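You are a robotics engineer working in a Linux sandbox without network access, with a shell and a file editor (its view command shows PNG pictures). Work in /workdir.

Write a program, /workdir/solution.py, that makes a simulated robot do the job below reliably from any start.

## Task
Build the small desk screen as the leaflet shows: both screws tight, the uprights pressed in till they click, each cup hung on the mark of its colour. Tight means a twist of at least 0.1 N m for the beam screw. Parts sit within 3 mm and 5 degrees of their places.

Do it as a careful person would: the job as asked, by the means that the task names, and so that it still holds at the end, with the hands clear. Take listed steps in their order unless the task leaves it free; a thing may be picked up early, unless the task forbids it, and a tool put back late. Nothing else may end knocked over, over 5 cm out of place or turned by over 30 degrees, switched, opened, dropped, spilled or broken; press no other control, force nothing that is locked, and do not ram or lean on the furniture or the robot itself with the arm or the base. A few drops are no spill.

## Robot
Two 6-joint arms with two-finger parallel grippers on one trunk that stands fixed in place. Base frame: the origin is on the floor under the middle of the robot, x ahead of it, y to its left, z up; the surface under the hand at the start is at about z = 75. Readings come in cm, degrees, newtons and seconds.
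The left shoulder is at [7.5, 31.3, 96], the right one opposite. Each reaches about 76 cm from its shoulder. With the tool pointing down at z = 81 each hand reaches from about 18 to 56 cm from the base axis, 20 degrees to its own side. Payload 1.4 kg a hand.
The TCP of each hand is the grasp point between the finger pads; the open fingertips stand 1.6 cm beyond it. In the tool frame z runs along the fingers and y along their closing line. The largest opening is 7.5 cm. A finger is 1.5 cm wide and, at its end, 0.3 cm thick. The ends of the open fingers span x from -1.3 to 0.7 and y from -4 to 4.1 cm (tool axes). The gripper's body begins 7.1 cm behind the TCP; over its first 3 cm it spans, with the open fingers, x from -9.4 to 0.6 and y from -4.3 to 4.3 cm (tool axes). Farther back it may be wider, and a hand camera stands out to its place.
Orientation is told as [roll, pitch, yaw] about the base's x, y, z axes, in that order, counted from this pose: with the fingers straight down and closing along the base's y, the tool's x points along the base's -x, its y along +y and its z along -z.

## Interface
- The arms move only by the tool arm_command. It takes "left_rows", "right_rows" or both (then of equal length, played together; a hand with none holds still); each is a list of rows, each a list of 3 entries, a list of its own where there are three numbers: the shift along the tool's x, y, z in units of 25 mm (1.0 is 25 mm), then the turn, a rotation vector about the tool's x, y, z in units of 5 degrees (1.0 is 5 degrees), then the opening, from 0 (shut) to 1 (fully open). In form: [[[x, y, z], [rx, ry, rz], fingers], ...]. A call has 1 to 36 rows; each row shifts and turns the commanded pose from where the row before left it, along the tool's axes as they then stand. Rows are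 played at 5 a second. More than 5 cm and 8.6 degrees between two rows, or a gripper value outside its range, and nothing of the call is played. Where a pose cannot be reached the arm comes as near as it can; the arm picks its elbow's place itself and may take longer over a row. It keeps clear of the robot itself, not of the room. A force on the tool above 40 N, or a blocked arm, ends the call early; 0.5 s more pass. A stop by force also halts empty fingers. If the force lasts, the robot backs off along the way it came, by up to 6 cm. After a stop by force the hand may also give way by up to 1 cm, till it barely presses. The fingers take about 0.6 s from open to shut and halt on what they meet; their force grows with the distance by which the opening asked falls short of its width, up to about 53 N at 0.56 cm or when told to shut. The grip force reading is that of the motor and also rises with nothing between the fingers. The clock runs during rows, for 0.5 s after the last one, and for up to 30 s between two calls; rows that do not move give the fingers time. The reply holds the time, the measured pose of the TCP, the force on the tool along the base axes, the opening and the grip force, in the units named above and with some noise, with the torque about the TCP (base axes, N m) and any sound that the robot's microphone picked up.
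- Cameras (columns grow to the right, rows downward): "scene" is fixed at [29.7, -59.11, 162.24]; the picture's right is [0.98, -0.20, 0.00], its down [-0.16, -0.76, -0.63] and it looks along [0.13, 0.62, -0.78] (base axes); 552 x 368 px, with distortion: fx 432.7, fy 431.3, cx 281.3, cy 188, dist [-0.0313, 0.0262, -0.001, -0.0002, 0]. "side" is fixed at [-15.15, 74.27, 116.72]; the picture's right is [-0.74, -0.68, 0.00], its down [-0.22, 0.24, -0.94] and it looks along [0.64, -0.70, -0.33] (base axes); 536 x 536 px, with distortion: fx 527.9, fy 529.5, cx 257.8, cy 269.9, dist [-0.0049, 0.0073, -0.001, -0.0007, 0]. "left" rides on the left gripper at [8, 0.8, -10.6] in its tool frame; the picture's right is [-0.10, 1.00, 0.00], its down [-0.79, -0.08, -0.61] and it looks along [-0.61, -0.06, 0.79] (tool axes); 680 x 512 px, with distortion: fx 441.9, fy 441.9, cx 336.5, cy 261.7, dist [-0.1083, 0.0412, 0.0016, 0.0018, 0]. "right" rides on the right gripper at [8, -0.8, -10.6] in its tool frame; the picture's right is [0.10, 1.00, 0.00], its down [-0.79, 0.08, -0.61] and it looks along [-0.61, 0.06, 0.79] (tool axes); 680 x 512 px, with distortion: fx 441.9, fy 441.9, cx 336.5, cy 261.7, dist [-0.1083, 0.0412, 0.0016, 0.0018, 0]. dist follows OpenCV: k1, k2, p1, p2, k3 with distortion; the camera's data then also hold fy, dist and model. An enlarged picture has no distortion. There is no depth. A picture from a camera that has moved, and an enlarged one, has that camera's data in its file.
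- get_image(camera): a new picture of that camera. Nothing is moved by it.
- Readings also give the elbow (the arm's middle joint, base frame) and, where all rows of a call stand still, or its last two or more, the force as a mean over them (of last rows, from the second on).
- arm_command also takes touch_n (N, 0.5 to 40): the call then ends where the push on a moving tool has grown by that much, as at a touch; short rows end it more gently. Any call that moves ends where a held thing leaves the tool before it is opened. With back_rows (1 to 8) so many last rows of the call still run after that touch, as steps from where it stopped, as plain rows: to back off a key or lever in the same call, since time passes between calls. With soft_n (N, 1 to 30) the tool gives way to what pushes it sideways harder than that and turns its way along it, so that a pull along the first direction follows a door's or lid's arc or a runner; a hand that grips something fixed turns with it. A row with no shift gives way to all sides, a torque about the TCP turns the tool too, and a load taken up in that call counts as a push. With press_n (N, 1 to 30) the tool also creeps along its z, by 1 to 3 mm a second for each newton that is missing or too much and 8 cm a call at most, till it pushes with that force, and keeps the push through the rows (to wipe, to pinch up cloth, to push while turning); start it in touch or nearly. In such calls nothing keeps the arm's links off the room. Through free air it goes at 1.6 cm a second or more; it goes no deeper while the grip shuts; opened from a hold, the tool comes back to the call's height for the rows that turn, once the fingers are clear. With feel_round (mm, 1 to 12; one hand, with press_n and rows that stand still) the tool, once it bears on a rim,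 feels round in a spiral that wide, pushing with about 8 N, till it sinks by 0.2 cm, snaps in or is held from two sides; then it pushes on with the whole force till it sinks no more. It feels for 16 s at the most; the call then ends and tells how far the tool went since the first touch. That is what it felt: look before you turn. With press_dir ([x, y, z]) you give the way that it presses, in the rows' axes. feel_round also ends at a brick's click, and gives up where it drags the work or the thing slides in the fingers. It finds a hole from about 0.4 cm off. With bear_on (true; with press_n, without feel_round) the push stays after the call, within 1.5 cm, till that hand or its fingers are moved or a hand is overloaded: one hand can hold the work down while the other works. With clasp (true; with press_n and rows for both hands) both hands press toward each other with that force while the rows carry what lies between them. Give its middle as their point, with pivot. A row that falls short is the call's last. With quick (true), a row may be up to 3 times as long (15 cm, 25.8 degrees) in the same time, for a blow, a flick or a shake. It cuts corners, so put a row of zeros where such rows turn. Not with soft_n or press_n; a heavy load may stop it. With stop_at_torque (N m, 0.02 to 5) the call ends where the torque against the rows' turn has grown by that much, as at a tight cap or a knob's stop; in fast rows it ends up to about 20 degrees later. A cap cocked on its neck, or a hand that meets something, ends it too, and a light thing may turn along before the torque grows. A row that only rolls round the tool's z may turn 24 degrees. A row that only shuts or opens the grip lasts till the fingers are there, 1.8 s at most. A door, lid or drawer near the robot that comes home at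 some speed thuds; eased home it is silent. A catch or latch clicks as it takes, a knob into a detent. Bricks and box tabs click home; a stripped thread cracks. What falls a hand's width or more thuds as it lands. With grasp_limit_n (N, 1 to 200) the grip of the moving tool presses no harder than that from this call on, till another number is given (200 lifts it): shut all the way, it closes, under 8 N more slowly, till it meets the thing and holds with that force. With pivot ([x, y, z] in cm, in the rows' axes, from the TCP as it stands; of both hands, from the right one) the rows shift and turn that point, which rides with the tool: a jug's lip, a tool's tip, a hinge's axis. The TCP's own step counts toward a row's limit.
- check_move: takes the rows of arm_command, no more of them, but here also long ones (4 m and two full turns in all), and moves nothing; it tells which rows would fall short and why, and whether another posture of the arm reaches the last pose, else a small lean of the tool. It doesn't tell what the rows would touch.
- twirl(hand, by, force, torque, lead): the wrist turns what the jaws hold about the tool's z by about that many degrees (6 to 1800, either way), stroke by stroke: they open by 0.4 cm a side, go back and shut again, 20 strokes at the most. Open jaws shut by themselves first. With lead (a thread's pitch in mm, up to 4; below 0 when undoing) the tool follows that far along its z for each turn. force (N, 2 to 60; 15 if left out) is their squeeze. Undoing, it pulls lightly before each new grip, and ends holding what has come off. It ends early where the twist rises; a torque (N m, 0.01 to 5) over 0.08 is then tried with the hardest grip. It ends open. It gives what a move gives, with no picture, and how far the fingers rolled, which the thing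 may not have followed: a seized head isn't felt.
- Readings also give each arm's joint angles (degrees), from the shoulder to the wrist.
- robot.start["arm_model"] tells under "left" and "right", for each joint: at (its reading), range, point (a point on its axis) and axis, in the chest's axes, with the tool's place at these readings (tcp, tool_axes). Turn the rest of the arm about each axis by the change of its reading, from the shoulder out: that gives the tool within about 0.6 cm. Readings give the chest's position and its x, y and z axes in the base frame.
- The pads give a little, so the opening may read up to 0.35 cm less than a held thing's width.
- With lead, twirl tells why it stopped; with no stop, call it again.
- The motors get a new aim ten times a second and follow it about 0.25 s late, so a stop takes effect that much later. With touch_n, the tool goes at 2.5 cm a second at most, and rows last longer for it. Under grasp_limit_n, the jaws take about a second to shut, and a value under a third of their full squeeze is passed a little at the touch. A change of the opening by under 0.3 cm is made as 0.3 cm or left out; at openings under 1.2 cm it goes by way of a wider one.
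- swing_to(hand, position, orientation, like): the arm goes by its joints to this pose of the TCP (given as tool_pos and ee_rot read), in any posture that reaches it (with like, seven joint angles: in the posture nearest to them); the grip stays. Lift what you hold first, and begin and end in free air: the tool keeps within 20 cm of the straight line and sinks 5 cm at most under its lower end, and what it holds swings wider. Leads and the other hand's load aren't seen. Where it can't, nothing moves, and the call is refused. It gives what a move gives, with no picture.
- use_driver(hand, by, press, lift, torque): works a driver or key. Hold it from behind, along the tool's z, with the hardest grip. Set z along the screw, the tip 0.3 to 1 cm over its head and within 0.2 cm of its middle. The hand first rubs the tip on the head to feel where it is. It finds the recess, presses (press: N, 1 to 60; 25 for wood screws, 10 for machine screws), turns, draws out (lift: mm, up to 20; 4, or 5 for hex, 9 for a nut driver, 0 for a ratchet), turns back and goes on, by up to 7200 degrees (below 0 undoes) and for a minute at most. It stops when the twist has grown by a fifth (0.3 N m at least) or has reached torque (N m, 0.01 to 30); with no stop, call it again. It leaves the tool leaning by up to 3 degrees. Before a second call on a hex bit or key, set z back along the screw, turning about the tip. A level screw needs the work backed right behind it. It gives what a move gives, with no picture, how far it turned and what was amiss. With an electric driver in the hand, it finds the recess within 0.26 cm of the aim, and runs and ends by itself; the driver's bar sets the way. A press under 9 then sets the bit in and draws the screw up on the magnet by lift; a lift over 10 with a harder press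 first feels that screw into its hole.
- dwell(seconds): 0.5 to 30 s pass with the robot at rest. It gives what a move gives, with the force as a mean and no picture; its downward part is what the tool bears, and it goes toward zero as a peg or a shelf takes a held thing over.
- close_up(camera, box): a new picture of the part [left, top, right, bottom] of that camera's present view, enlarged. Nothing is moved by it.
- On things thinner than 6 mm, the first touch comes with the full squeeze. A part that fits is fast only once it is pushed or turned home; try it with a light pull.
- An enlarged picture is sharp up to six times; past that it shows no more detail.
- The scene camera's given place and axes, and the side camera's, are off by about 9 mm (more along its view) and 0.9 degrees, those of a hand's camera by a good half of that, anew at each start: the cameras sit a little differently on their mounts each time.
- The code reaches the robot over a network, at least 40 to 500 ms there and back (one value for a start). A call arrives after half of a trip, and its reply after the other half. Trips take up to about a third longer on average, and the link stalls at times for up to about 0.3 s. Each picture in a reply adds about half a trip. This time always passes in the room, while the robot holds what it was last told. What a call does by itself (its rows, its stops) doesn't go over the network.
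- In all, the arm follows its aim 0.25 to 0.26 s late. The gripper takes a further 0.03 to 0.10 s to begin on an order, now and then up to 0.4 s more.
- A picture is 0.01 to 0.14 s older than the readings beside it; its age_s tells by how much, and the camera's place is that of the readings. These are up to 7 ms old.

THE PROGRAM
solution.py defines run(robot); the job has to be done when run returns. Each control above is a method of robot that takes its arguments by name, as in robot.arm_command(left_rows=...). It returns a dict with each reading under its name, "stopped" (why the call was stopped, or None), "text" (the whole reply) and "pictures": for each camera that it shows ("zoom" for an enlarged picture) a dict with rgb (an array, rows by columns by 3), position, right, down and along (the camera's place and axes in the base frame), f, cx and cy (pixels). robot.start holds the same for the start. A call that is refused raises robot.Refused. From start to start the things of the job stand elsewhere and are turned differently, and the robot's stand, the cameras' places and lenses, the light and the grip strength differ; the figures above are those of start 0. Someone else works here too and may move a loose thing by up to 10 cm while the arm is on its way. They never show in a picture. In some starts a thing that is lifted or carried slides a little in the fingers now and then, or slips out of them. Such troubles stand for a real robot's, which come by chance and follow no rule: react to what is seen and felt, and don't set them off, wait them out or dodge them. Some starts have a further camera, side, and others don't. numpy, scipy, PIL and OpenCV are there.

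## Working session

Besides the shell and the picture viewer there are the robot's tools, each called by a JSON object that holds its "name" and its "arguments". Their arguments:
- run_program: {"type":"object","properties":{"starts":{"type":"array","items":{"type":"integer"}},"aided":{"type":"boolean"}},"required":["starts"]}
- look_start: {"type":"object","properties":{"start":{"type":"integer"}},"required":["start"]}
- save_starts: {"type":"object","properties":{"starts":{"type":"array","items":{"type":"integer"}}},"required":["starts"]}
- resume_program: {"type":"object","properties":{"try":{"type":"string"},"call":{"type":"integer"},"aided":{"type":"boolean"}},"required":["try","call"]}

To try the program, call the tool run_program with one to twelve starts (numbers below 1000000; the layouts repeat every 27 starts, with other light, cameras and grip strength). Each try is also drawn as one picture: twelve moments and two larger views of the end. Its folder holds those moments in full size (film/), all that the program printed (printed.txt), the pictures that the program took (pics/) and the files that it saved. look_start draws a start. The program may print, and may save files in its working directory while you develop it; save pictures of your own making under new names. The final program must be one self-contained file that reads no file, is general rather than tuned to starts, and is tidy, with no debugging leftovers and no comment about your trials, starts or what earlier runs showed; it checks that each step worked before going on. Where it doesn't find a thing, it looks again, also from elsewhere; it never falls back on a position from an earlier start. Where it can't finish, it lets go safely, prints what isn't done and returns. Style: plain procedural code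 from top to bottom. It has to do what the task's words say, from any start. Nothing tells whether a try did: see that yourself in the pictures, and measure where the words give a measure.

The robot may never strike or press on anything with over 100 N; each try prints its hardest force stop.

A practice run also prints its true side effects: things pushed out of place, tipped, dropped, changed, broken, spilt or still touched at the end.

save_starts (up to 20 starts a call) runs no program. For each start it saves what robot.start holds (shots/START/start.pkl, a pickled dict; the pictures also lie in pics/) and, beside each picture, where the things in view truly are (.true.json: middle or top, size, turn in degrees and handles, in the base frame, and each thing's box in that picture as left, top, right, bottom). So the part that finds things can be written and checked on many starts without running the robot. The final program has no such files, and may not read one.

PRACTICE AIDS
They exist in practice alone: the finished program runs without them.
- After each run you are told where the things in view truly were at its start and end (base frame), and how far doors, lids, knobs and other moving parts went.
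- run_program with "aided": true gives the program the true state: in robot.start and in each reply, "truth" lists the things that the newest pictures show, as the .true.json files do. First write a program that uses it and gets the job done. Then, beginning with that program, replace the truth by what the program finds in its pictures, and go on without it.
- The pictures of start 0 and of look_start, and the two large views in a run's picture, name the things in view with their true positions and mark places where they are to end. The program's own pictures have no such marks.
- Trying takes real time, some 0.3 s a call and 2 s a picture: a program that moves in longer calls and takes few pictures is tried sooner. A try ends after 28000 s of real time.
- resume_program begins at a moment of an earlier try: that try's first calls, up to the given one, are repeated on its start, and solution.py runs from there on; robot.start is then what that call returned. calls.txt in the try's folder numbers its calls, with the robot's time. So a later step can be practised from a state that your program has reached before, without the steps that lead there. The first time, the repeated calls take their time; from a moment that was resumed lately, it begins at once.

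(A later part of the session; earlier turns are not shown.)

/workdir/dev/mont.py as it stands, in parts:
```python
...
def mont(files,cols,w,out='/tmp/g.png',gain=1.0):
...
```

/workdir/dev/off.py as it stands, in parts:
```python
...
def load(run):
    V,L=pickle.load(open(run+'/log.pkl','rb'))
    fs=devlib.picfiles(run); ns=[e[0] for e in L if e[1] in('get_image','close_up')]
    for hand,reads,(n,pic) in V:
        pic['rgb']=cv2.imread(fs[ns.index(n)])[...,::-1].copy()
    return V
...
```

```bash
cd /workdir/dev; cat see.py kin.py; cat devrun.py x1.py x2.py trace0.py tv; cat devlib.py
```

```text
from shapes import *
# ---------------------------------------------------------------- fitting an outline to pictures

DIRECTIONS = 12


def make_view(picture):
    """A picture with its lens, and for each edge direction the distance to the nearest such edge."""
    rgb = picture["rgb"].astype(np.float32)
    level = np.log(cv2.GaussianBlur(rgb, (0, 0), 1.2) + 0.25 * rgb.mean() + 2)
    gx = cv2.Sobel(level, cv2.CV_32F, 1, 0, scale=1 / 8)
    gy = cv2.Sobel(level, cv2.CV_32F, 0, 1, scale=1 / 8)
    channel = (gx * gx + gy * gy).argmax(2)[..., None]
    gx, gy = np.take_along_axis(gx, channel, 2)[..., 0], np.take_along_axis(gy, channel, 2)[..., 0]
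    floor = max(0.006, 2.2 * np.percentile(np.hypot(gx, gy)[::3, ::3], 35))
    edges = cv2.Canny((gx * 2e4).astype(np.int16), (gy * 2e4).astype(np.int16), floor * 2e4, floor * 4e4, L2gradient=True) > 0
    angle = np.arctan2(gy, gx) * DIRECTIONS / np.pi
    reach = [cv2.distanceTransform((~(edges & (abs(wrap(angle - k, DIRECTIONS)) < 1.1))).astype(np.uint8), cv2.DIST_L2, 3)
             for k in range(DIRECTIONS)]
    return {"smooth": cv2.GaussianBlur(rgb, (0, 0), 0.8), "reach": np.minimum(reach, 250).astype(np.uint8),
            "floor": floor, "dark": 0.25 * rgb.mean() + 2, "f": np.array([picture["f"], picture.get("fy", picture["f"])]),
            "centre": np.array([picture["cx"], picture["cy"]]), "dist": np.array(picture.get("dist", np.zeros(5))),
            "size": np.array(rgb.shape[1::-1])}


def project(view, points):
    """Pixels of points given in the camera's axes."""
    k1, k2, p1, p2, _ = view["dist"]
    depth = np.maximum(points[..., 2], 0.5)
    x, y = np.clip(points[..., 0] / depth, -3, 3), np.clip(points[..., 1] / depth, -3, 3)
    rr = x * x + y * y
    bend = 1 + k1 * rr + k2 * rr * rr
    return np.stack([x * bend + 2 * p1 * x * y + p2 * (rr + 2 * x * x),
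                     y * bend + p1 * (rr + 2 * y * y) + 2 * p2 * x * y], -1) * view["f"] + view["centre"]


def hidden(points, solids):
    """Which points a solid hides from the camera; solids are (pose, low corner, high corner, cuts)."""
    covered, length = np.zeros(len(points), bool), np.linalg.norm(points, axis=1)
    for T, low, high, cuts in solids:
        middle, size = apply(T, (low + high) / 2), np.linalg.norm(high - low) / 2
        along = np.clip(points @ middle / length, 0, length)
        near = np.flatnonzero((middle @ middle - along * (2 * points @ middle / length - along) < size ** 2) & ~covered)
        if len(near):
            planes = np.vstack([np.c_[np.eye(3), 0.02 - high], np.c_[-np.eye(3), low + 0.02], cuts]) @ inverse(T)
            rate = points[near] @ planes[:, :3].T + 1e-12
            meet = -planes[:, 3] / rate
            enter, leave = np.where(rate < 0, meet, 0).max(1), np.where(rate > 0, meet, 1).min(1)
            covered[near] = (np.minimum(leave, 1) - np.maximum(enter, 0)) * length[near] > 0.15
    return covered


def in_picture(view, points, border=4):
    at = project(view, points)
    return (points[..., 2] > 3) & (at > border).all(-1) & (at < view["size"] - 1 - border).all(-1)


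def visible_edges(view, outline, T, solids, spacing=4.0, border=4):
    """Edge points of an outline at pose T (in the camera's axes) that the picture should show."""
    rows = outline["edges"]
    eye = inverse(T)[:3, 3]
    sight = eye - rows[:, :3]
    distance = np.linalg.norm(sight, axis=1)
    sight /= distance[:, None]
    across = np.cross(rows[:, 3:6], sight)
    pixels = STEP * view["f"][0] * np.linalg.norm(across, axis=1) / distance
    stride = np.minimum(2 ** np.ceil(np.log2(np.maximum(spacing / (pixels + 1e-6), 1))), 32)
    first, second = (rows[:, 6:9] * sight).sum(1), (rows[:, 9:12] * sight).sum(1)
    round_side = ~rows[:, 6:9].any(1)
    keep = (rows[:, 14] % stride == 0) & (round_side | (np.maximum(first, second) > 0.04))
    corner = unit(rows[:, 6:9] + rows[:, 9:12])
    rim = round_side | (np.minimum(first, second) < 0)
    out = unit(across) * np.where((across * corner).sum(1) < 0, -1, 1)[:, None]
    local = (rows[:, :3] + rows[:, 12:13] * np.where(rim[:, None], out, corner))[keep]
    rows, rim = rows[keep], rim[keep]
    points = apply(T, local)
    keep = in_picture(view, points, border)
    keep[keep] = ~hidden(points[keep], [(T,) + s for s in outline["solids"]] + solids)
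    weight = rows[:, 13] * np.where(rim | (rows[:, 12] < 0.05), 1.0, 0.3)
    return {"local": local[keep], "tangent": rows[keep, 3:6], "weight": weight[keep]}


def edge_pixels(view, edges, T):
    """Where the edge points fall, their normals there, and how the pixels follow a small motion of T."""
    local, R = edges["local"], T[:3, :3]
    points = apply(T, local)
    at = project(view, points)
    along = unit(project(view, points + 0.01 * edges["tangent"] @ R.T) - at)
    moves = np.concatenate([np.broadcast_to(np.eye(3), (len(local), 3, 3)),
                            np.radians(np.cross(np.eye(3), local[:, None, :]))], 1) @ R.T
    slope = (project(view, points[:, None, :] + 0.001 * moves) - at[:, None, :]) / 0.001
    return at, np.c_[-along[:, 1], along[:, 0]], slope, points[:, 2]


def edge_misses(view, at, normal):
    """Distance from each pixel to the nearest edge of the picture that runs the same way."""
    direction = np.round(np.arctan2(normal[..., 1], normal[..., 0]) * DIRECTIONS / np.pi).astype(int) % DIRECTIONS
    u, v = np.moveaxis(np.clip(at + 0.5, 0, view["size"] - 1).astype(int), -1, 0)
    return view["reach"][direction, v, u].astype(np.float32)


def search_pose(view, outline, T, cover, solids, rng):
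    """Try many poses round T, spread as its covariance says, and narrow in on the best."""
    root = np.linalg.cholesky(cover + 1e-9 * np.eye(6))
    edges = visible_edges(view, outline, T, solids, 5.0)
    if len(edges["local"]) < 8:
        return T
    pick = rng.permutation(len(edges["local"]))[:300]
    edges = {key: value[pick] for key, value in edges.items()}
    at, normal, slope, _ = edge_pixels(view, edges, T)
    slope = np.einsum("ij,nik->jnk", root, slope).astype(np.float32)
    weight = edges["weight"] / edges["weight"].sum()
    spread = np.sqrt((slope ** 2).sum(2).mean(1).sum())
    if spread < 1.0:
        return T
    tries, heat = rng.normal(size=(3000, 6)) * 1.2, 1.0
    for width in np.geomspace(max(spread / 4, 2.0), 1.3, 7):
        moved = at + np.tensordot(tries.astype(np.float32), slope, 1)
        score = (1 / (1 + (edge_misses(view, moved, normal) / width) ** 2)) @ weight - 0.004 * (tries ** 2).sum(1)
        order = np.argsort(-score)
        best, heat = tries[order[:60]], heat * 0.65
        parents = best[(rng.random(900) ** 2 * 60).astype(int)]
        sizes = np.linalg.svd(slope.reshape(6, -1) / np.sqrt(len(at)), full_matrices=False)
        steps = np.minimum(0.6, width / (sizes[1] + 1e-6)) * rng.normal(size=(900, 6)) * rng.uniform(0.2, 1, (900, 1))
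        tries = np.vstack([best, parents + steps @ sizes[0].T])
    return T @ nudge(root @ best[0])


def find_edges(view, at, normal, reach):
    """For each point, the offset along its normal of the likeliest edge, and whether there is one."""
    offsets = np.arange(-2 * reach - 3, 2 * reach + 3.1) / 2
    along = np.c_[normal[:, 1], -normal[:, 0]]
    strip = at[:, None, :] + offsets[None, :, None] * normal[:, None, :]
    profile = sum(cv2.remap(view["smooth"], (strip + k * along[:, None, :]).astype(np.float32), None, cv2.INTER_CUBIC,
                            borderMode=cv2.BORDER_REPLICATE) for k in (-1.5, 0, 1.5)) / 3
    slope = np.linalg.norm(profile[:, 4:] - profile[:, :-4], axis=2) / 2 / np.sqrt(3)
    contrast = slope / (profile[:, 2:-2].mean(2) + view["dark"]) / view["floor"]
    before, here, after = slope[:, :-2], slope[:, 1:-1], slope[:, 2:]
    peak = (here >= before) & (here > after) & (contrast[:, 1:-1] > 0.8)
    place = offsets[3:-3] + 0.25 * (before - after) / np.minimum(before - 2 * here + after, -1e-6)
    merit = peak * np.minimum(contrast[:, 1:-1], 6) ** 0.5 * np.exp(-0.5 * (offsets[3:-3] / (0.5 * reach)) ** 2)
    best, index = merit.argmax(1), np.arange(len(at))
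    return place[index, best], peak[index, best], np.minimum(contrast[:, 1:-1][index, best] / 3, 1)


def refine_pose(views, outline, T, prior, cover, solids):
    """Pull the outline onto the edges of pictures taken from one place.

    Gives the pose, what the pictures say about it (a matrix and a vector of information),
    the share of the outline that was found, and the number of points looked for.
    """
    belief = np.linalg.inv(cover + 1e-9 * np.eye(6))
    for stage, reach in enumerate((4, 4, 3, 2, 2)):
        if stage in (0, 2):
            shown = [(view, visible_edges(view, outline, T, solids)) for view in views]
        matrix, vector, found, sought, count = np.zeros((6, 6)), np.zeros(6), 0.0, 1e-9, 0
        for view, edges in shown:
            if len(edges["local"]) < 4:
                continue
            at, normal, slope, depth = edge_pixels(view, edges, T)
            scale = view["f"][0] / depth
            offset, there, sharp = find_edges(view, at, normal, int(reach * np.clip(np.median(scale) / 40, 1, 2)))
            rows = np.einsum("nik,nk->ni", slope, normal)
            error = np.hypot(0.35, 0.012 * scale)
            width = np.maximum(0.4 * reach, 2 * error)
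            weight = edges["weight"] * there * sharp / (1 + (offset / width) ** 2) ** 2 / error ** 2
            weight *= np.minimum(0.25, 3.3 / scale)
            matrix += rows.T @ (rows * weight[:, None])
            vector += rows.T @ (offset * weight)
            found += edges["weight"] @ (there & (abs(offset) < np.maximum(1.2, 2.5 * error)))
            sought += edges["weight"].sum()
            count += len(at)
        step = np.linalg.solve(matrix + belief, vector + belief @ gap(T, prior))
        T, vector = T @ nudge(step), vector - matrix @ step
    return T, matrix, vector, found / sought, count
from see import *
# ---------------------------------------------------------------- the arms' geometry

BASE = {"left": np.array([6.0, 30.0, 96.0]), "right": np.array([6.0, -30.0, 96.0])}
LINKS = np.array([[0, 0, 0], [2, 0, 0], [0, 0, 26.4], [24.5, 0, 6], [0, 0, -7.4], [0, 0, 0]])
AXES = [2, 1, 1, 1, 0, 2]
ZEROS = np.array([0, 0, 90, 90, 0, 0])
FLANGE = pose(DOWN, (-4.4, 0, -16.63))
LOWEST = np.array([-140, -80, 0, -88, -88, -118])
HIGHEST = np.array([140, 118, 160, 88, 88, 118])
MASSES = [(1, (0, 0, 13), 1.0), (2, (14, 0, 5), 0.9), (3, (0, 0, -5), 0.4), (4, (0, 0, 0), 0.3), (6, (-3, 0, -9), 0.8)]
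GIVE = [0, 0.04, 0.08, 0.37, 0.71]
FINGER_EDGES = [(-1, [(0.666, 0.388, 1.322), (0.691, 0.803, -1.14), (0.705, 2.542, -5.354), (0.683, 2.561, -6.247)]),
                (-1, [(0.527, 0.073, 1.668), (-0.675, 0.028, 1.452), (-4.519, 0.225, -2.992)]),
                (1, [(0.654, 0.277, 1.41), (0.682, 0.712, -1.135), (0.669, 2.31, -4.931), (0.425, 2.485, -6.505)]),
                (1, [(0.344, -0.044, 1.906), (-1.248, -0.071, 0.695), (-4.667, 0.158, -3.113)]),
                (1, [(0.747, -3.091, -6.349), (0.679, 2.467, -6.29)])]
FINGER_WAIST = [(0.7, 0, -1.14), (0.7, 0.78, -1.14), (-2.9, 0, -1.14), (-2.9, 0.4, -1.14)]
FINGER_TIP = [(0.68, 0, 1.65), (-0.75, 0, 1.65), (0.68, 0.33, 1.65), (-0.75, 0.3, 1.65)]
FINGER_ROOT = [(0.7, 0, -6.3), (0.7, 2.55, -5.2), (0.7, 2.55, -6.3), (-9.4, 0, -6.3), (-9.4, 0.5, -6.3), (-7.5, 0, -5.3)]
FINGER_PIECES = {side: [hull(np.array(FINGER_WAIST + end) * [1, side, 1], 0.1) for end in (FINGER_TIP, FINGER_ROOT)] for side in (-1, 1)}
FINGER_SPHERES = [(0.5, 1.47, 0.17), (-0.6, 1.47, 0.17), (0.45, 0.5, 0.26), (-0.5, 0.5, 0.24), (-1.35, 0.5, 0.22),
                  (0.35, -0.8, 0.37), (-1, -0.8, 0.33), (-2.3, -0.8, 0.3), (0.1, -2.4, 0.65), (-1.9, -2.4, 0.5),
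                  (-3.6, -2.4, 0.4), (-0.2, -4.1, 1.0), (-3, -4.1, 0.8), (-5.3, -4.1, 0.6), (-0.5, -5.6, 1.3),
                  (-3.5, -5.6, 1.0), (-6.3, -5.6, 0.9), (-8.7, -5.8, 0.7)]
ARM_SPHERES = ([(6, x, y, -8.2, 1.9) for x in (-1.2, -4.4, -7.6) for y in (-2.8, 0, 2.8)]
               + [(6, -4.4, 0, -12, 3.5), (6, -4.4, 0, -16.6, 3.5), (6, 2, 0, -12, 1), (6, 5, 0, -12, 1.2), (6, 8.7, 0, -11.6, 2.4)]
               + [(3, 0, 0, 0, 4), (3, 0, 0, -4, 3.5), (3, 6.5, 0, -7.4, 4.2), (2, 0, 0, 0, 5)]
               + [(2, x, 0, 6, 3) for x in (2, 6, 10, 14, 18, 21)] + [(1, 0, 0, z, 3.5) for z in (4, 10, 16, 21)])


def link_frames(hand, angles):
    """The frames of the six joints and of the tool, for any number of sets of joint angles."""
    angles = np.radians(np.asarray(angles, float) - ZEROS)
    T, frames = pose(p=BASE[hand]), []
    for j, axis in enumerate(AXES):
        step = np.zeros(angles.shape[:-1] + (4, 4)) + pose(p=LINKS[j])
        u, v, c, s = (axis + 1) % 3, (axis + 2) % 3, np.cos(angles[..., j]), np.sin(angles[..., j])
        step[..., u, u], step[..., u, v], step[..., v, u], step[..., v, v] = c, -s, s, c
        T = T @ step
        frames.append(T)
    return frames + [T @ FLANGE]


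def joints_for(hand, T):
    """Joint angles that put the tool at T (any number of poses), and how far the arm is from stretched."""
    x, z = T[..., :3, 0], T[..., :3, 2]
    wrist = T[..., :3, 3] - 16.63 * z - 4.4 * x - BASE[hand]
    first = np.arctan2(wrist[..., 1], wrist[..., 0])
    out = np.stack([np.cos(first), np.sin(first), 0 * first], -1)
    side = np.cross(Z, out)
    pitch = np.arctan2(-(z * out).sum(-1), -z[..., 2])
    reach, rise = (wrist * out).sum(-1) - 2 + 7.4 * np.sin(pitch), wrist[..., 2] + 7.4 * np.cos(pitch)
    upper, fore, span = 26.4, np.hypot(24.5, 6), np.hypot(reach, rise)
    bend = np.arccos(np.clip((span ** 2 - upper ** 2 - fore ** 2) / (2 * upper * fore), -1, 1))
    second = np.arctan2(reach, rise) - np.arctan2(fore * np.sin(bend), upper + fore * np.cos(bend))
    third = bend + np.arctan2(6, 24.5)
    fifth = np.arcsin(np.clip((z * side).sum(-1), -1, 1))
    axle = out * np.cos(pitch)[..., None] - Z * np.sin(pitch)[..., None]
    sixth = np.arctan2((np.cross(axle, x) * z).sum(-1), -(axle * x).sum(-1))
    angles = np.degrees(np.stack([first, second, third, pitch + np.pi - second - third, fifth, sixth], -1))
    return angles, upper + fore - span


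def sag(hand, angles):
    """How far the links hang below what the motors read, by their own weight."""
    frames, droop = link_frames(hand, angles), np.zeros(np.shape(angles))
    for link, point, mass in MASSES:
        place = frames[link][..., :3, :] @ np.r_[point, 1]
        for j in range(1, min(link + 1, 5)):
            lever = np.cross(Z, place - frames[j][..., :3, 3])
            droop[..., j] += GIVE[j] * 0.0981 * mass * (lever * frames[j][..., :3, AXES[j]]).sum(-1)
    return droop


def camera_mount(hand):
    along = unit(np.array([-0.6093, -0.0598 * SIDE[hand], 0.7907]))
    right = np.array([-0.0976 * SIDE[hand], 0.9952, 0])
    right = unit(right - along * (right @ along))
    return pose(np.c_[right, np.cross(along, right), along], (7.955, 0.782 * SIDE[hand], -10.63))


def finger_outline(hand, width):
    edges = []
    for side, corners in FINGER_EDGES:
        corners = (np.array(corners) + [0, width / 2, 0]) * [1, side * SIDE[hand], 1]
        edges += [line(a, b, X, X) for a, b in zip(corners, corners[1:])]
    return shape([], edges)


def body_solids(frames, width, with_camera):
    """The parts of an arm that may hide something from a camera."""
    tool = frames[6]
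    solids = [(tool @ shift(y=side * width / 2),) + piece for side in (-1, 1) for piece in FINGER_PIECES[side]]
    solids += [(tool,) + box((-9.4, -6.4, -10.1), (0.85, 6.4, -6.15))]
    if with_camera:
        solids += [(tool,) + drum(-4.4, 0, 3.2, -20, -10), (tool,) + box((-2, -2.6, -13.5), (10.7, 2.6, -9.7)),
                   (frames[3],) + box((-3.5, -3.5, -11), (10, 3.5, 3.5)), (frames[2],) + box((-4, -3, 2), (24, 3, 9))]
    return solids


def body_spheres(frames, width):
    """Centres and radii of spheres that enclose an arm, the more loosely the farther from its fingertips."""
    fingers = [(6, x, side * (width / 2 + r), z, r) for x, z, r in FINGER_SPHERES for side in (-1, 1)]
    table = np.array(fingers + ARM_SPHERES)
    centres = [frames[k][..., None, :3, :3] @ table[table[:, 0] == k, 1:4, None] + frames[k][..., None, :3, 3:] for k in (6, 3, 2, 1)]
    return np.concatenate(centres, -3)[..., 0], table[:, 4] + np.where(table[:, 0] == 6, np.clip(-table[:, 3] / 12, 0, 0.7), 0.8)
from screw import *
import pickle,time as _time,os,copy,traceback
DEV={'n':0,'t':0,'truth':{},'views':[],'pic':None,'draw':True,'log':[]}
KIND={'screen foot':('foot',2.4),'round spacer':('spacer',1.5),'short beam':('beam',1.2),'felt slat':('slat',2.2),'top rail':('rail',0.7),'grooved upright':('upright',7.0),'beam screw':('screw',-0.8),'fittings block':('block',1.1),'pen cup':('pen',4.4),'clip cup':('clip',2.7),'note cup':('note',3.4)}
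class Proxy:
    def __init__(s,r): s.r=r; s.start=r.start; s.Refused=r.Refused
    def __getattr__(s,n):
        def f(**k):
            DEV['n']+=1
            r=getattr(s.r,n)(**k); DEV['t']=r.get('time',DEV['t'])
            if r.get('truth'): DEV['truth']=r['truth']
            if r.get('pictures'): DEV['pic']=(DEV['n'],{kk:v for kk,v in list(r['pictures'].values())[0].items() if kk!='rgb'})
            extra=[l for l in r['text'].split('\n') if not l.startswith(('stops so far','time','left_','right_','chest','left joints','right joints','truth'))]
            if extra and n not in('get_image','close_up'): trace('REPLY',DEV['n'],n,' | '.join(extra)[:600])
            DEV['reply']=r
            DEV['log'].append((DEV['n'],n,{a:b for a,b in k.items() if 'rows' not in a},{a:b for a,b in r.items() if a not in('pictures','text','truth')},{h:ARM[h].get('aim') for h in ARM}))
            return r
        return f
def keep_view(hand): DEV['views'].append((hand,{h:(ARM[h]['read'].copy(),ARM[h]['width']) for h in HANDS},DEV['pic']))
def overlay(hand,view):
    im=view['smooth']; im=(255*(np.clip(im/np.percentile(im,99.5),0,1))**0.7).astype(np.uint8)[...,::-1].copy()
    Ci=inverse(camera_pose(hand))
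    for name in PLACE:
        T=Ci@where(name); e=visible_edges(view,SHAPES[name],T,[],spacing=7)
        if len(e['local'])==0: continue
        e=visible_edges(view,SHAPES[name],T,solids_in_view(hand,name),spacing=7)
        if len(e['local'])==0: continue
        at,n,_,_=edge_pixels(view,e,T); off,there,_=find_edges(view,at,n,2)
        for p,ok in zip(at,there&(abs(off)<1.3)): cv2.circle(im,(int(p[0]*8),int(p[1]*8)),7,(0,255,0) if ok else (0,0,255),-1,cv2.LINE_AA,3)
    return im
def show(hand,views):
    trace('  SHOW',DEV['n']-len(views)+1,hand,len(views),'t',DEV['t'])
    if DEV['draw']:
        for i,v in enumerate(views): cv2.imwrite(f"ov_{DEV['n']-len(views)+1+i:04d}_{hand}.jpg",overlay(hand,v))
def against_truth(things=None):
    things=things or DEV['truth']; things=things.get('things',things) if isinstance(things,dict) else things
    out=[]
    for name in PLACE:
        T=where(name); best=None
        for t in things:
            if t['name'] in KIND and KIND[t['name']][0] in name.split():
                d=apply(T,(0,0,KIND[t['name']][1]))-t['centre']
                if best is None or np.linalg.norm(d)<np.linalg.norm(best[0]): best=(d,wrap(yaw_of(T)-t['yaw'],SHAPES[name]['period'] or 1e-3),t['tilt'])
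        if best: out.append((name,)+best)
    return out
STATE=['ARM','PLACE','CARRIER','FIXTURES','NOTES']
def checkpoint(tag):
    trace('CHECKPOINT',tag,'call',DEV['n'],'t',DEV['t'],'cpu',_time.process_time())
    pickle.dump(({k:globals()[k] for k in STATE if k in globals()},COVER,DEV['n']),open(f'cp_{tag}.pkl','wb'))
def restore(path):
    st,cov,DEV['n']=pickle.load(open(path,'rb')); COVER[:]=cov
    for k,v in st.items():
        if k in STATE: globals()[k].clear(); globals()[k].update(v)
    for h in ARM: ARM[h].setdefault('lost',False)
def harness(robot,body):
    TRACE.append(open('trace.txt','w')); robot=Proxy(robot); cv2.setNumThreads(1)
    try: body(robot)
    except Exception: trace(traceback.format_exc()); print(traceback.format_exc()[-700:])
    finally:
        pickle.dump((DEV['views'],DEV['log']),open('log.pkl','wb')); trace('END calls',DEV['n'],'t',DEV['t'],'cpu',_time.process_time())
def truth_list():
    t=DEV['truth']; return t.get('things',t) if isinstance(t,dict) else t
def screws_truth():
    return [(x['centre'][2],x['yaw']) for x in truth_list() if x['name']=='beam screw' and x['centre'][2]>79]
def body(robot):
    restore('/workdir/runs/030_start0/cp_pressed.pkl')
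    hand,name='left','upright 1'
    go_home(robot,'right')
    let_go(robot,hand,name,'foot'); believe(name,'beam',inverse(SEATS['beam'])@SEATS[name]@shift(z=0.15),[.05,.05,.2,.5,.5,1]); attach(name,'foot')
    go_home(robot,'left')
    out=[]
    for hand,across in (('left',X),('left',Y),('right',X+Y),('right',X-Y)):
        pts=apply(where(name),[(0,0,0),(0,0,8),(0,0,15.5),(2,0,15),(-2,0,15)])
        g=viewpoint(hand,pts,(20,36),30,across=across)
        if g is None or not travel(robot,hand,g): continue
        pics=[robot.get_image(camera=hand)['pictures'][hand]]; view=make_view(pics[0])
        for n in built(): follow(hand,[view],n)
        for z in (0.5,14):
            p=apply(inverse(camera_pose(hand))@where(name),[(0,0,z)]); half=3*view['f'][0]/p[0,2]*view['size']/view['size'][1]
            m=np.clip(project(view,p)[0],half,view['size']-half)
            pics.append(robot.close_up(camera=hand,box=np.r_[m-half,m+half].round().astype(int).tolist())['pictures']['zoom'])
        out.append((pics,inverse(camera_pose(hand))@where(name),solids_in_view(hand,name),inverse(camera_pose(hand))@where('beam'),solids_in_view(hand,'beam')))
        go_home(robot,hand)
    pickle.dump(out,open('views.pkl','wb'))
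def run(robot): harness(robot,body)
def body(robot):
    begin_belief(robot.start); begin_driving(robot)
    FIXTURES["unseen"] = (np.eye(4), [box((24, -55, TABLE), (80, 60, 93))])
    go_home(robot,'left'); go_home(robot,'right')
    rng=np.random.default_rng(int(abs(robot.start['left_tool_pos'][0])*100)); out=[]
    for hand,pi,q in (('right',0,[20,15,100,60,0,0]),('left',1,[-30,35,65,70,10,40]),('left',2,[-30,5,125,45,-20,80])):
        q=np.array(q,float); travel(robot,hand,q)
        for rep in range(100):
            if rep%10==0: take_aim(robot,hand)
            b=ARM[hand]['read'].copy(); rest=b.copy(); top=1+rep%2
            s=np.where(rng.random(6)<np.clip(0.5+(q-b)/4,0.1,0.9),1,-1)
            amp=s*FRICTION*(rng.uniform(1.0,3.0,6) if top==1 else rng.uniform(0.7,2.0,6))
            A=np.array([1,1,0,1,1,1.])
            play(robot,hand,[rest]+[rest+amp*A]*top+[rest]*2+[rest+amp*(1-A)]*top+[rest])
            out.append((pi,top,amp,ARM[hand]['read']-b))
    pickle.dump(out,open('probe.pkl','wb'))
def run(robot): harness(robot,body)
import numpy as _np
TRACE=[]
def _fmt(x):
    if isinstance(x,(float,_np.floating)): return f'{x:.2f}'
    if isinstance(x,_np.ndarray): return '['+' '.join(f'{v:.2f}' for v in x.ravel())+']'
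    if isinstance(x,(list,tuple)): return '('+' '.join(_fmt(v) for v in x)+')'
    return str(x)
def trace(*a):
    s=' '.join(_fmt(x) for x in a)
    if TRACE: TRACE[0].write(s+'\n'); TRACE[0].flush()
def show(*a): pass
def checkpoint(*a): pass
#!/bin/bash
# compact trace view: tv NNN[_startS] [extra grep -v]
grep -hv "follow\|SHOW\|pulse${2:+\\|$2}" /workdir/runs/$1*/trace.txt | sed 's/ sd .*//' | awk '/settle/{n++; last=$0; next} {if(n){print last, n; n=0} print}' | cut -c1-${W:-170}
from see import *
import pickle,glob,json,os
from scipy.spatial.transform import Rotation as Rot
np.set_printoptions(precision=2,suppress=True,linewidth=170)
KIND={'screen foot':('foot',2.4),'round spacer':('spacer',1.5),'short beam':('beam',1.2),'felt slat':('slat',2.2),'top rail':('rail',0.7),'grooved upright':('upright',7.0),'beam screw':('screw',-0.8),'fittings block':('block',1.1),'pen cup':('pen',4.4),'clip cup':('clip',2.7),'note cup':('note',3.4)}
def cam_pose(p): return pose(np.c_[p['right'],p['down'],p['along']],p['position'])
def ortho(T):
    u,_,v=np.linalg.svd(T[:3,:3]); return pose(u@v,T[:3,3])
def truth_of(start):
    seen={}
    for f in glob.glob(f'/workdir/shots/{start}/pics/*.true.json'):
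        for t in json.load(open(f))['things']: seen[(t['name'],tuple(t['centre']))]=t
    return [seen[k] for k in sorted(seen)]
def truth_poses(things):
    out=[]
    for t in things:
        if t['name'] in KIND:
            k,dz=KIND[t['name']]; c=t['centre']; out.append([k,flat_pose(c[0],c[1],t['yaw'],c[2]-dz)])
    return out
def draw(view,items,solids_of=None,gain=1.6,scale=1):
    im=(255*(np.clip(view['rgb'],0,255)/255)**(1/gain)).astype(np.uint8)[...,::-1]
    im=cv2.resize(im,None,fx=scale,fy=scale,interpolation=cv2.INTER_CUBIC)
    for i,(o,T) in enumerate(items):
        sol=[(T2,)+s for j,(o2,T2) in enumerate(items) if j!=i for s in o2['solids']]
        e=visible_edges(view,o,T,sol)
        if len(e['local'])==0: continue
        at,n,_,_=edge_pixels(view,e,T)
        off,there,_=find_edges(view,at,n,2)
        for p,ok in zip((at+0.5)*scale-0.5,there&(abs(off)<1.2)):
            cv2.circle(im,(int(p[0]*8),int(p[1]*8)),7,(0,255,0) if ok else (0,0,255),-1,cv2.LINE_AA,3)
    return im
def run_dir(n,st=None): return glob.glob(f'/workdir/runs/{n:03d}_start{"*" if st is None else st}')[0]
def picfiles(run): return sorted([f for f in glob.glob(f'{run}/pics/*.png') if '/000_' not in f],key=lambda f:int(f.split('/')[-1].split('_')[0]))
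def run_log(n,st=None):
    run=run_dir(n,st)
    L=pickle.load(open(run+'/log.pkl','rb'))
    if 'rgb' not in L[0]['pic']:
        for e,f in zip(L,picfiles(run)): e['pic']['rgb']=cv2.imread(f)[...,::-1].copy()
    return L
def cam_mount(h):
    s=SIDE[h]
    al=unit(np.array([-0.6093,-0.0598*s,0.7907])); ri=unit(np.array([-0.0976*s,0.9952,0])); ri=unit(ri-al*(ri@al))
    return pose(np.c_[ri,np.cross(al,ri),al],[7.955,0.782*s,-10.63])
FINGERS=pickle.load(open('/workdir/dev/fing.pkl','rb'))
def finger_mask(view,h,op,mount):
    V=FINGERS[0]; s=SIDE[h]; m=np.zeros(view['rgb'].shape[:2],np.uint8); Ti=inverse(mount)
    def px(p,sg):
        q=np.array(p)*[1,sg*s,1]+[0,sg*s*op/2,0]; q=np.vstack([np.linspace(q[i],q[i+1],6) for i in range(len(q)-1)])
        return project(view,apply(Ti,q))
    for o,i,sg in(('Ao','Ai',-1),('Bo','Bi',1)):
        cv2.fillPoly(m,[px(np.vstack([V[o],[[0.6,2.6,-7.2],[-9,0.3,-7.2]],V[i][::-1]]),sg).astype(np.int32)],1)
    cv2.fillPoly(m,[px([[0.7,-9,-6.3],[0.7,6,-6.3],[0.7,6,-9],[0.7,-9,-9],[0.7,-9,-6.3]],1).astype(np.int32)],1)
    k=int(0.12*view['f'][0]/13)+2
    view['free']=cv2.dilate(m,np.ones((2*k+1,2*k+1),np.uint8))==0
def merged(items):
    E=[];sol=[]
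    for o,T in items:
        e=o['edges'].copy(); e[:,:3]=apply(T,e[:,:3])
        for a in(3,6,9): e[:,a:a+3]=e[:,a:a+3]@T[:3,:3].T
        E.append(e); sol+=[(T,)+s for s in o['solids']]
    return dict(solids=[],edges=np.vstack(E)),sol
```

```bash
cd /workdir/dev; cat t13.py; cat lay.py; cat mont.py; grep -n "upright" -A3 /workdir/runs/030_start0/printed.txt | head -30; ls /workdir/runs/030_start0 | head -30
```

```text
from devrun import *
import json,glob
from scipy.optimize import minimize
np.set_printoptions(precision=3,suppress=True,linewidth=190)
R='/workdir/runs/030_start0/'
def pic(n):
    f=glob.glob(R+f'pics/{n}_*.png')[0]; p=json.load(open(f[:-4]+'.json')); p['rgb']=cv2.imread(f)[...,::-1].copy(); return p
def up(half=0.66,peg=1.8,base=0.8,top=14.2,pin=1.1,web=0.45,hx=1.4,hy=1.025,gr=0.655):
    flanges = [((-hx, -hy, base), (hx, -gr, top)), ((-hx, gr, base), (hx, hy, top))]
    blk=((-hx,-hy,0),(hx,hy,base)); pg=((-half,-half,-peg),(half,half,0))
    solids = [box(*f) for f in flanges] + [box((-web, -0.7, 0), (web, 0.7, top)), box(*blk), drum(0, 0, 0.4, top, top+pin), box(*pg)]
    edges = [block_edges(*f, 0.02) for f in flanges]+[block_edges(*blk,0.03),block_edges(*pg,0.05)]
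    edges += [rod(0, 0, 0.405, top+0.1, top+pin-0.15), ring((0, 0, top+pin), 0.405, radius=0.2)]
    edges += [line((s*web,-gr,base),(s*web,gr,base),s*X,Z) for s in (-1,1)]+[line((s*web,t*gr,base),(s*web,t*gr,top),s*X,-t*Y,weight=0.5) for s in (-1,1) for t in (-1,1)]
    return shape(solids, edges, [], 180)
restore(R+'cp_fetched.pkl')
sets=[]
name='upright 1'
for hand,ns in (('left',(1367,1368)),('right',(1369,1370))):
    T=inverse(camera_pose(hand))@shift(z=1.3)@where(name)
    sets.append(([make_view(pic(n)) for n in ns],T,solids_in_view(hand,name)[:5]))
for pics,T,sol,_,_ in pickle.load(open('/workdir/runs/031_start0/views.pkl','rb')): sets.append(([make_view(p) for p in pics],T@shift(z=-0.15),[x for x in sol if x[2][2]-x[1][2]!=2.4]))
0 and print([f.split('/')[-1] for f in glob.glob(R+'pics/13[0-6]*.png')])
def score(o,show=False):
    tot=0; ims=[]
    for i,(views,T,sol) in enumerate(sets):
        cov=np.diag([.4,.4,.6,2,2,2])**2
        if show: T=search_pose(views[1],o,T,cov,sol,RANDOM)
        for _ in range(2): T,_,_,share,c=refine_pose(views,o,T,T,cov,sol)
        if show: sets[i]=(views,T,sol)
        for v in views:
            e=visible_edges(v,o,T,sol); at,n,_,d=edge_pixels(v,e,T); off,there,sh=find_edges(v,at,n,5)
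            tot+=np.mean(there/(1+(off/1.2)**2))
            if show:
                im=(255*(v['smooth']/160).clip(0,1)**0.8).astype(np.uint8)[...,::-1].copy()
                for p,ok in zip(at,there&(abs(off)<1.3)): cv2.circle(im,(int(p[0]*8),int(p[1]*8)),7,(0,255,0) if ok else (0,0,255),-1,cv2.LINE_AA,3)
                ims.append(im)
    if show:
        import mont; mont.mont(ims[4:],3,560)
    return tot
P=dict(half=0.66,peg=1.8,base=0.6,web=0.3,hx=1.35,hy=1.025,gr=0.64,top=14.2,pin=1.1)
print(score(up(**P),True))
for it in range(2):
  for k,st in dict(top=0.07,pin=0.05,hx=0.025,web=.04,half=.025,peg=.05,base=.025,gr=0.012,hy=0.012).items():
    vals=P[k]+st*np.arange(-3,4); sc=[score(up(**{**P,k:v})) for v in vals]; P[k]=vals[np.argmax(sc)]; print(k,round(P[k],3),np.array(sc))
  print(score(up(**P),True))
for (pics,_,_,B,sol),(views,T,_) in zip(pickle.load(open('/workdir/runs/031_start0/views.pkl','rb')),sets[2:]):
    B=refine_pose(views,SHAPES['beam'],B,B,np.diag([.2,.2,.2,1,1,1])**2,sol)[0]
    print(gap(B@shift(-17.2,0,2.4),T),gap(B@shift(-17.2,0,2.4),T@spin(Z,180)))
from grasp import *
import devlib,pickle,sys
np.set_printoptions(precision=1,suppress=True,linewidth=170)
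def setup(st):
    begin_belief(pickle.load(open(f'/workdir/shots/{st}/start.pkl','rb'))); FIXTURES.clear()
    for h in HANDS: ARM[h]['grip']=7.5; ARM[h]['read']=HOME+[40*SIDE[h],0,0,0,0,0]
    T=devlib.truth_poses(devlib.truth_of(st)); g=lambda k:[t for n,t in T if n==k]
    for n in('foot','beam','rail','pen','clip','note'): believe(n,None,g(n)[0],np.zeros(6))
    for n,t in zip(SPACERS,sorted(g('spacer'),key=lambda t:t[0,3])): believe(n,None,t,np.zeros(6))
    for n,t in zip(('teal slat','brown slat','beige slat'),sorted(g('slat'),key=lambda t:t[0,3])): believe(n,None,t,np.zeros(6))
    u=sorted(g('upright'),key=lambda t:t[1,3]); B=u[0]@shift(0.26,-1.5,-3); believe('block',None,B,np.zeros(6))
    for n,o in FITTINGS.items(): believe(n,'block',shift(*o),np.zeros(6))
    FIXTURES['rest']=(where('brown slat'),REST)
if __name__=='__main__':
  for st in range(20):
    setup(st); out=[]
    for n in SPACERS+SCREWS+UPRIGHTS:
        tools,w,dis=grasps_of(n)
        m=tool_merit('left',where(n)@tools,w,surroundings('left',[n]),3); k=(m-dis).argmax()
        out.append(f'{n[:2]}{where(n)[:2,3].round().astype(int)} m{m[k]:.1f} l{tilt_of(tools[k]@pose(DOWN)):.0f}')
    print(st,*out)
import sys,cv2,numpy as np,glob
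def mont(files,cols,w,out='/tmp/g.png',gain=1.0):
    ims=[]
    for f in files:
        im=cv2.imread(f) if isinstance(f,str) else f
        h=int(w*512/680); im=cv2.resize(im,(w,h),interpolation=cv2.INTER_AREA if im.shape[1]>w else cv2.INTER_CUBIC)
        if gain!=1: im=(255*(im/255.)**(1/gain)).astype(np.uint8)
        if isinstance(f,str): cv2.putText(im,f.split('/')[-1][:-4],(3,14),0,0.45,(0,255,255),1)
        ims.append(im)
    while len(ims)%cols: ims.append(np.zeros_like(ims[0]))
    cv2.imwrite(out,np.vstack([np.hstack(ims[i:i+cols]) for i in range(0,len(ims),cols)]))
def picfiles(n):
    run=glob.glob(f'/workdir/runs/{int(n):03d}_*')[0]
    return sorted([f for f in glob.glob(f'{run}/pics/*.png') if '/000_' not in f],key=lambda f:int(f.split('/')[-1].split('_')[0]))
if __name__=='__main__':
    import os
    if os.path.exists('/tmp/g.png'): os.remove('/tmp/g.png')
    fs=picfiles(sys.argv[1])
    cols,w=int(sys.argv[2]),int(sys.argv[3])
    ids=[]
    for a in sys.argv[4].split(','):
        if '-' in a: x,y=a.split('-'); ids+=range(int(x),int(y)+1)
        else: ids.append(int(a))
    mont([fs[i] for i in ids],cols,w,gain=float(sys.argv[5]) if len(sys.argv)>5 else 1)
calls.txt
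cp_fetched.pkl
cp_lowered.pkl
cp_pressed.pkl
film
film.png
log.pkl
ov_1277_left.jpg
ov_1279_left.jpg
ov_1290_left.jpg
ov_1295_left.jpg
ov_1296_left.jpg
ov_1297_right.jpg
ov_1298_right.jpg
ov_1305_left.jpg
ov_1306_left.jpg
ov_1307_right.jpg
ov_1308_right.jpg
ov_1319_left.jpg
ov_1320_left.jpg
ov_1321_right.jpg
ov_1322_right.jpg
ov_1324_left.jpg
ov_1325_left.jpg
ov_1326_right.jpg
ov_1327_right.jpg
ov_1329_left.jpg
ov_1330_left.jpg
ov_1331_right.jpg
ov_1332_right.jpg
```

```bash
cd /workdir/dev; python3 - <<'E'
import json,glob
for f in glob.glob('/workdir/shots/0/pics/*scene*.true.json'):
    d=json.load(open(f))
    print([k for k in d])
    for t in d['things']: print(t['name'],t['centre'],t.get('size'),t['yaw'],{k:v for k,v in t.items() if k not in('name','centre','size','yaw','box','tilt')})
    for k in d:
        if k!='things': print(k,d[k])
E
```

```text
['time_s', 'things']
screen foot [61.5, 7.0, 77.4] [34.0, 10.0, 4.8] -90.0 {'foot_top_z': [75.0, 79.8]}
round spacer [72.6, 31.4, 76.5] [5.2, 5.2, 3.0] -164.0 {'foot_top_z': [75.0, 78.0]}
round spacer [63.0, 36.4, 76.5] [5.2, 5.2, 3.0] -167.0 {'foot_top_z': [75.0, 78.0]}
short beam [42.4, -13.1, 76.2] [38.0, 4.0, 2.4] -84.0 {'foot_top_z': [75.0, 77.4]}
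felt slat [34.7, 29.9, 77.8] [33.4, 1.2, 4.4] -92.0 {'foot_top_z': [75.6, 80.0]}
felt slat [38.5, 29.8, 77.8] [33.4, 1.2, 4.4] -92.0 {'foot_top_z': [75.6, 80.0]}
felt slat [30.9, 30.0, 77.8] [33.4, 1.2, 4.4] -92.0 {'foot_top_z': [75.6, 80.0]}
top rail [33.5, -12.7, 75.7] [38.0, 2.2, 1.4] -92.0 {'foot_top_z': [75.0, 76.4]}
pen cup [53.1, -14.9, 79.4] [4.6, 6.7, 8.9] -84.0 {'foot_top_z': [75.0, 83.9]}
clip cup [52.9, -22.1, 77.7] [5.0, 6.7, 5.4] -92.0 {'foot_top_z': [75.0, 80.4]}
note cup [52.6, -33.1, 78.4] [5.8, 6.3, 6.9] -83.0 {'foot_top_z': [75.0, 81.9]}
beam screw [49.5, 32.5, 77.2] [1.1, 1.1, 2.4] 172.0 {'foot_top_z': [76.0, 78.4]}
grooved upright [53.8, 41.5, 84.5] [2.8, 2.1, 17.1] -98.0 {'foot_top_z': [76.0, 93.1]}
beam screw [49.0, 28.5, 77.2] [1.1, 1.1, 2.4] 172.0 {'foot_top_z': [76.0, 78.4]}
grooved upright [53.0, 35.5, 84.5] [2.8, 2.1, 17.1] -98.0 {'foot_top_z': [76.0, 93.1]}
slat rest [34.7, 29.9, 76.0] [20.0, 11.0, 2.0] -92.0 {'foot_top_z': [75.0, 77.0]}
time_s 0.0
```

```bash
cd /workdir/dev; python3 - <<'E'
import mont,glob
R='/workdir/runs/030_start0/'
mont.mont([R+'ov_1296_left.jpg',R+'ov_1298_right.jpg',R+'ov_1306_left.jpg',R+'ov_1308_right.jpg'],2,600)
E
```

```text
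(no output)
```

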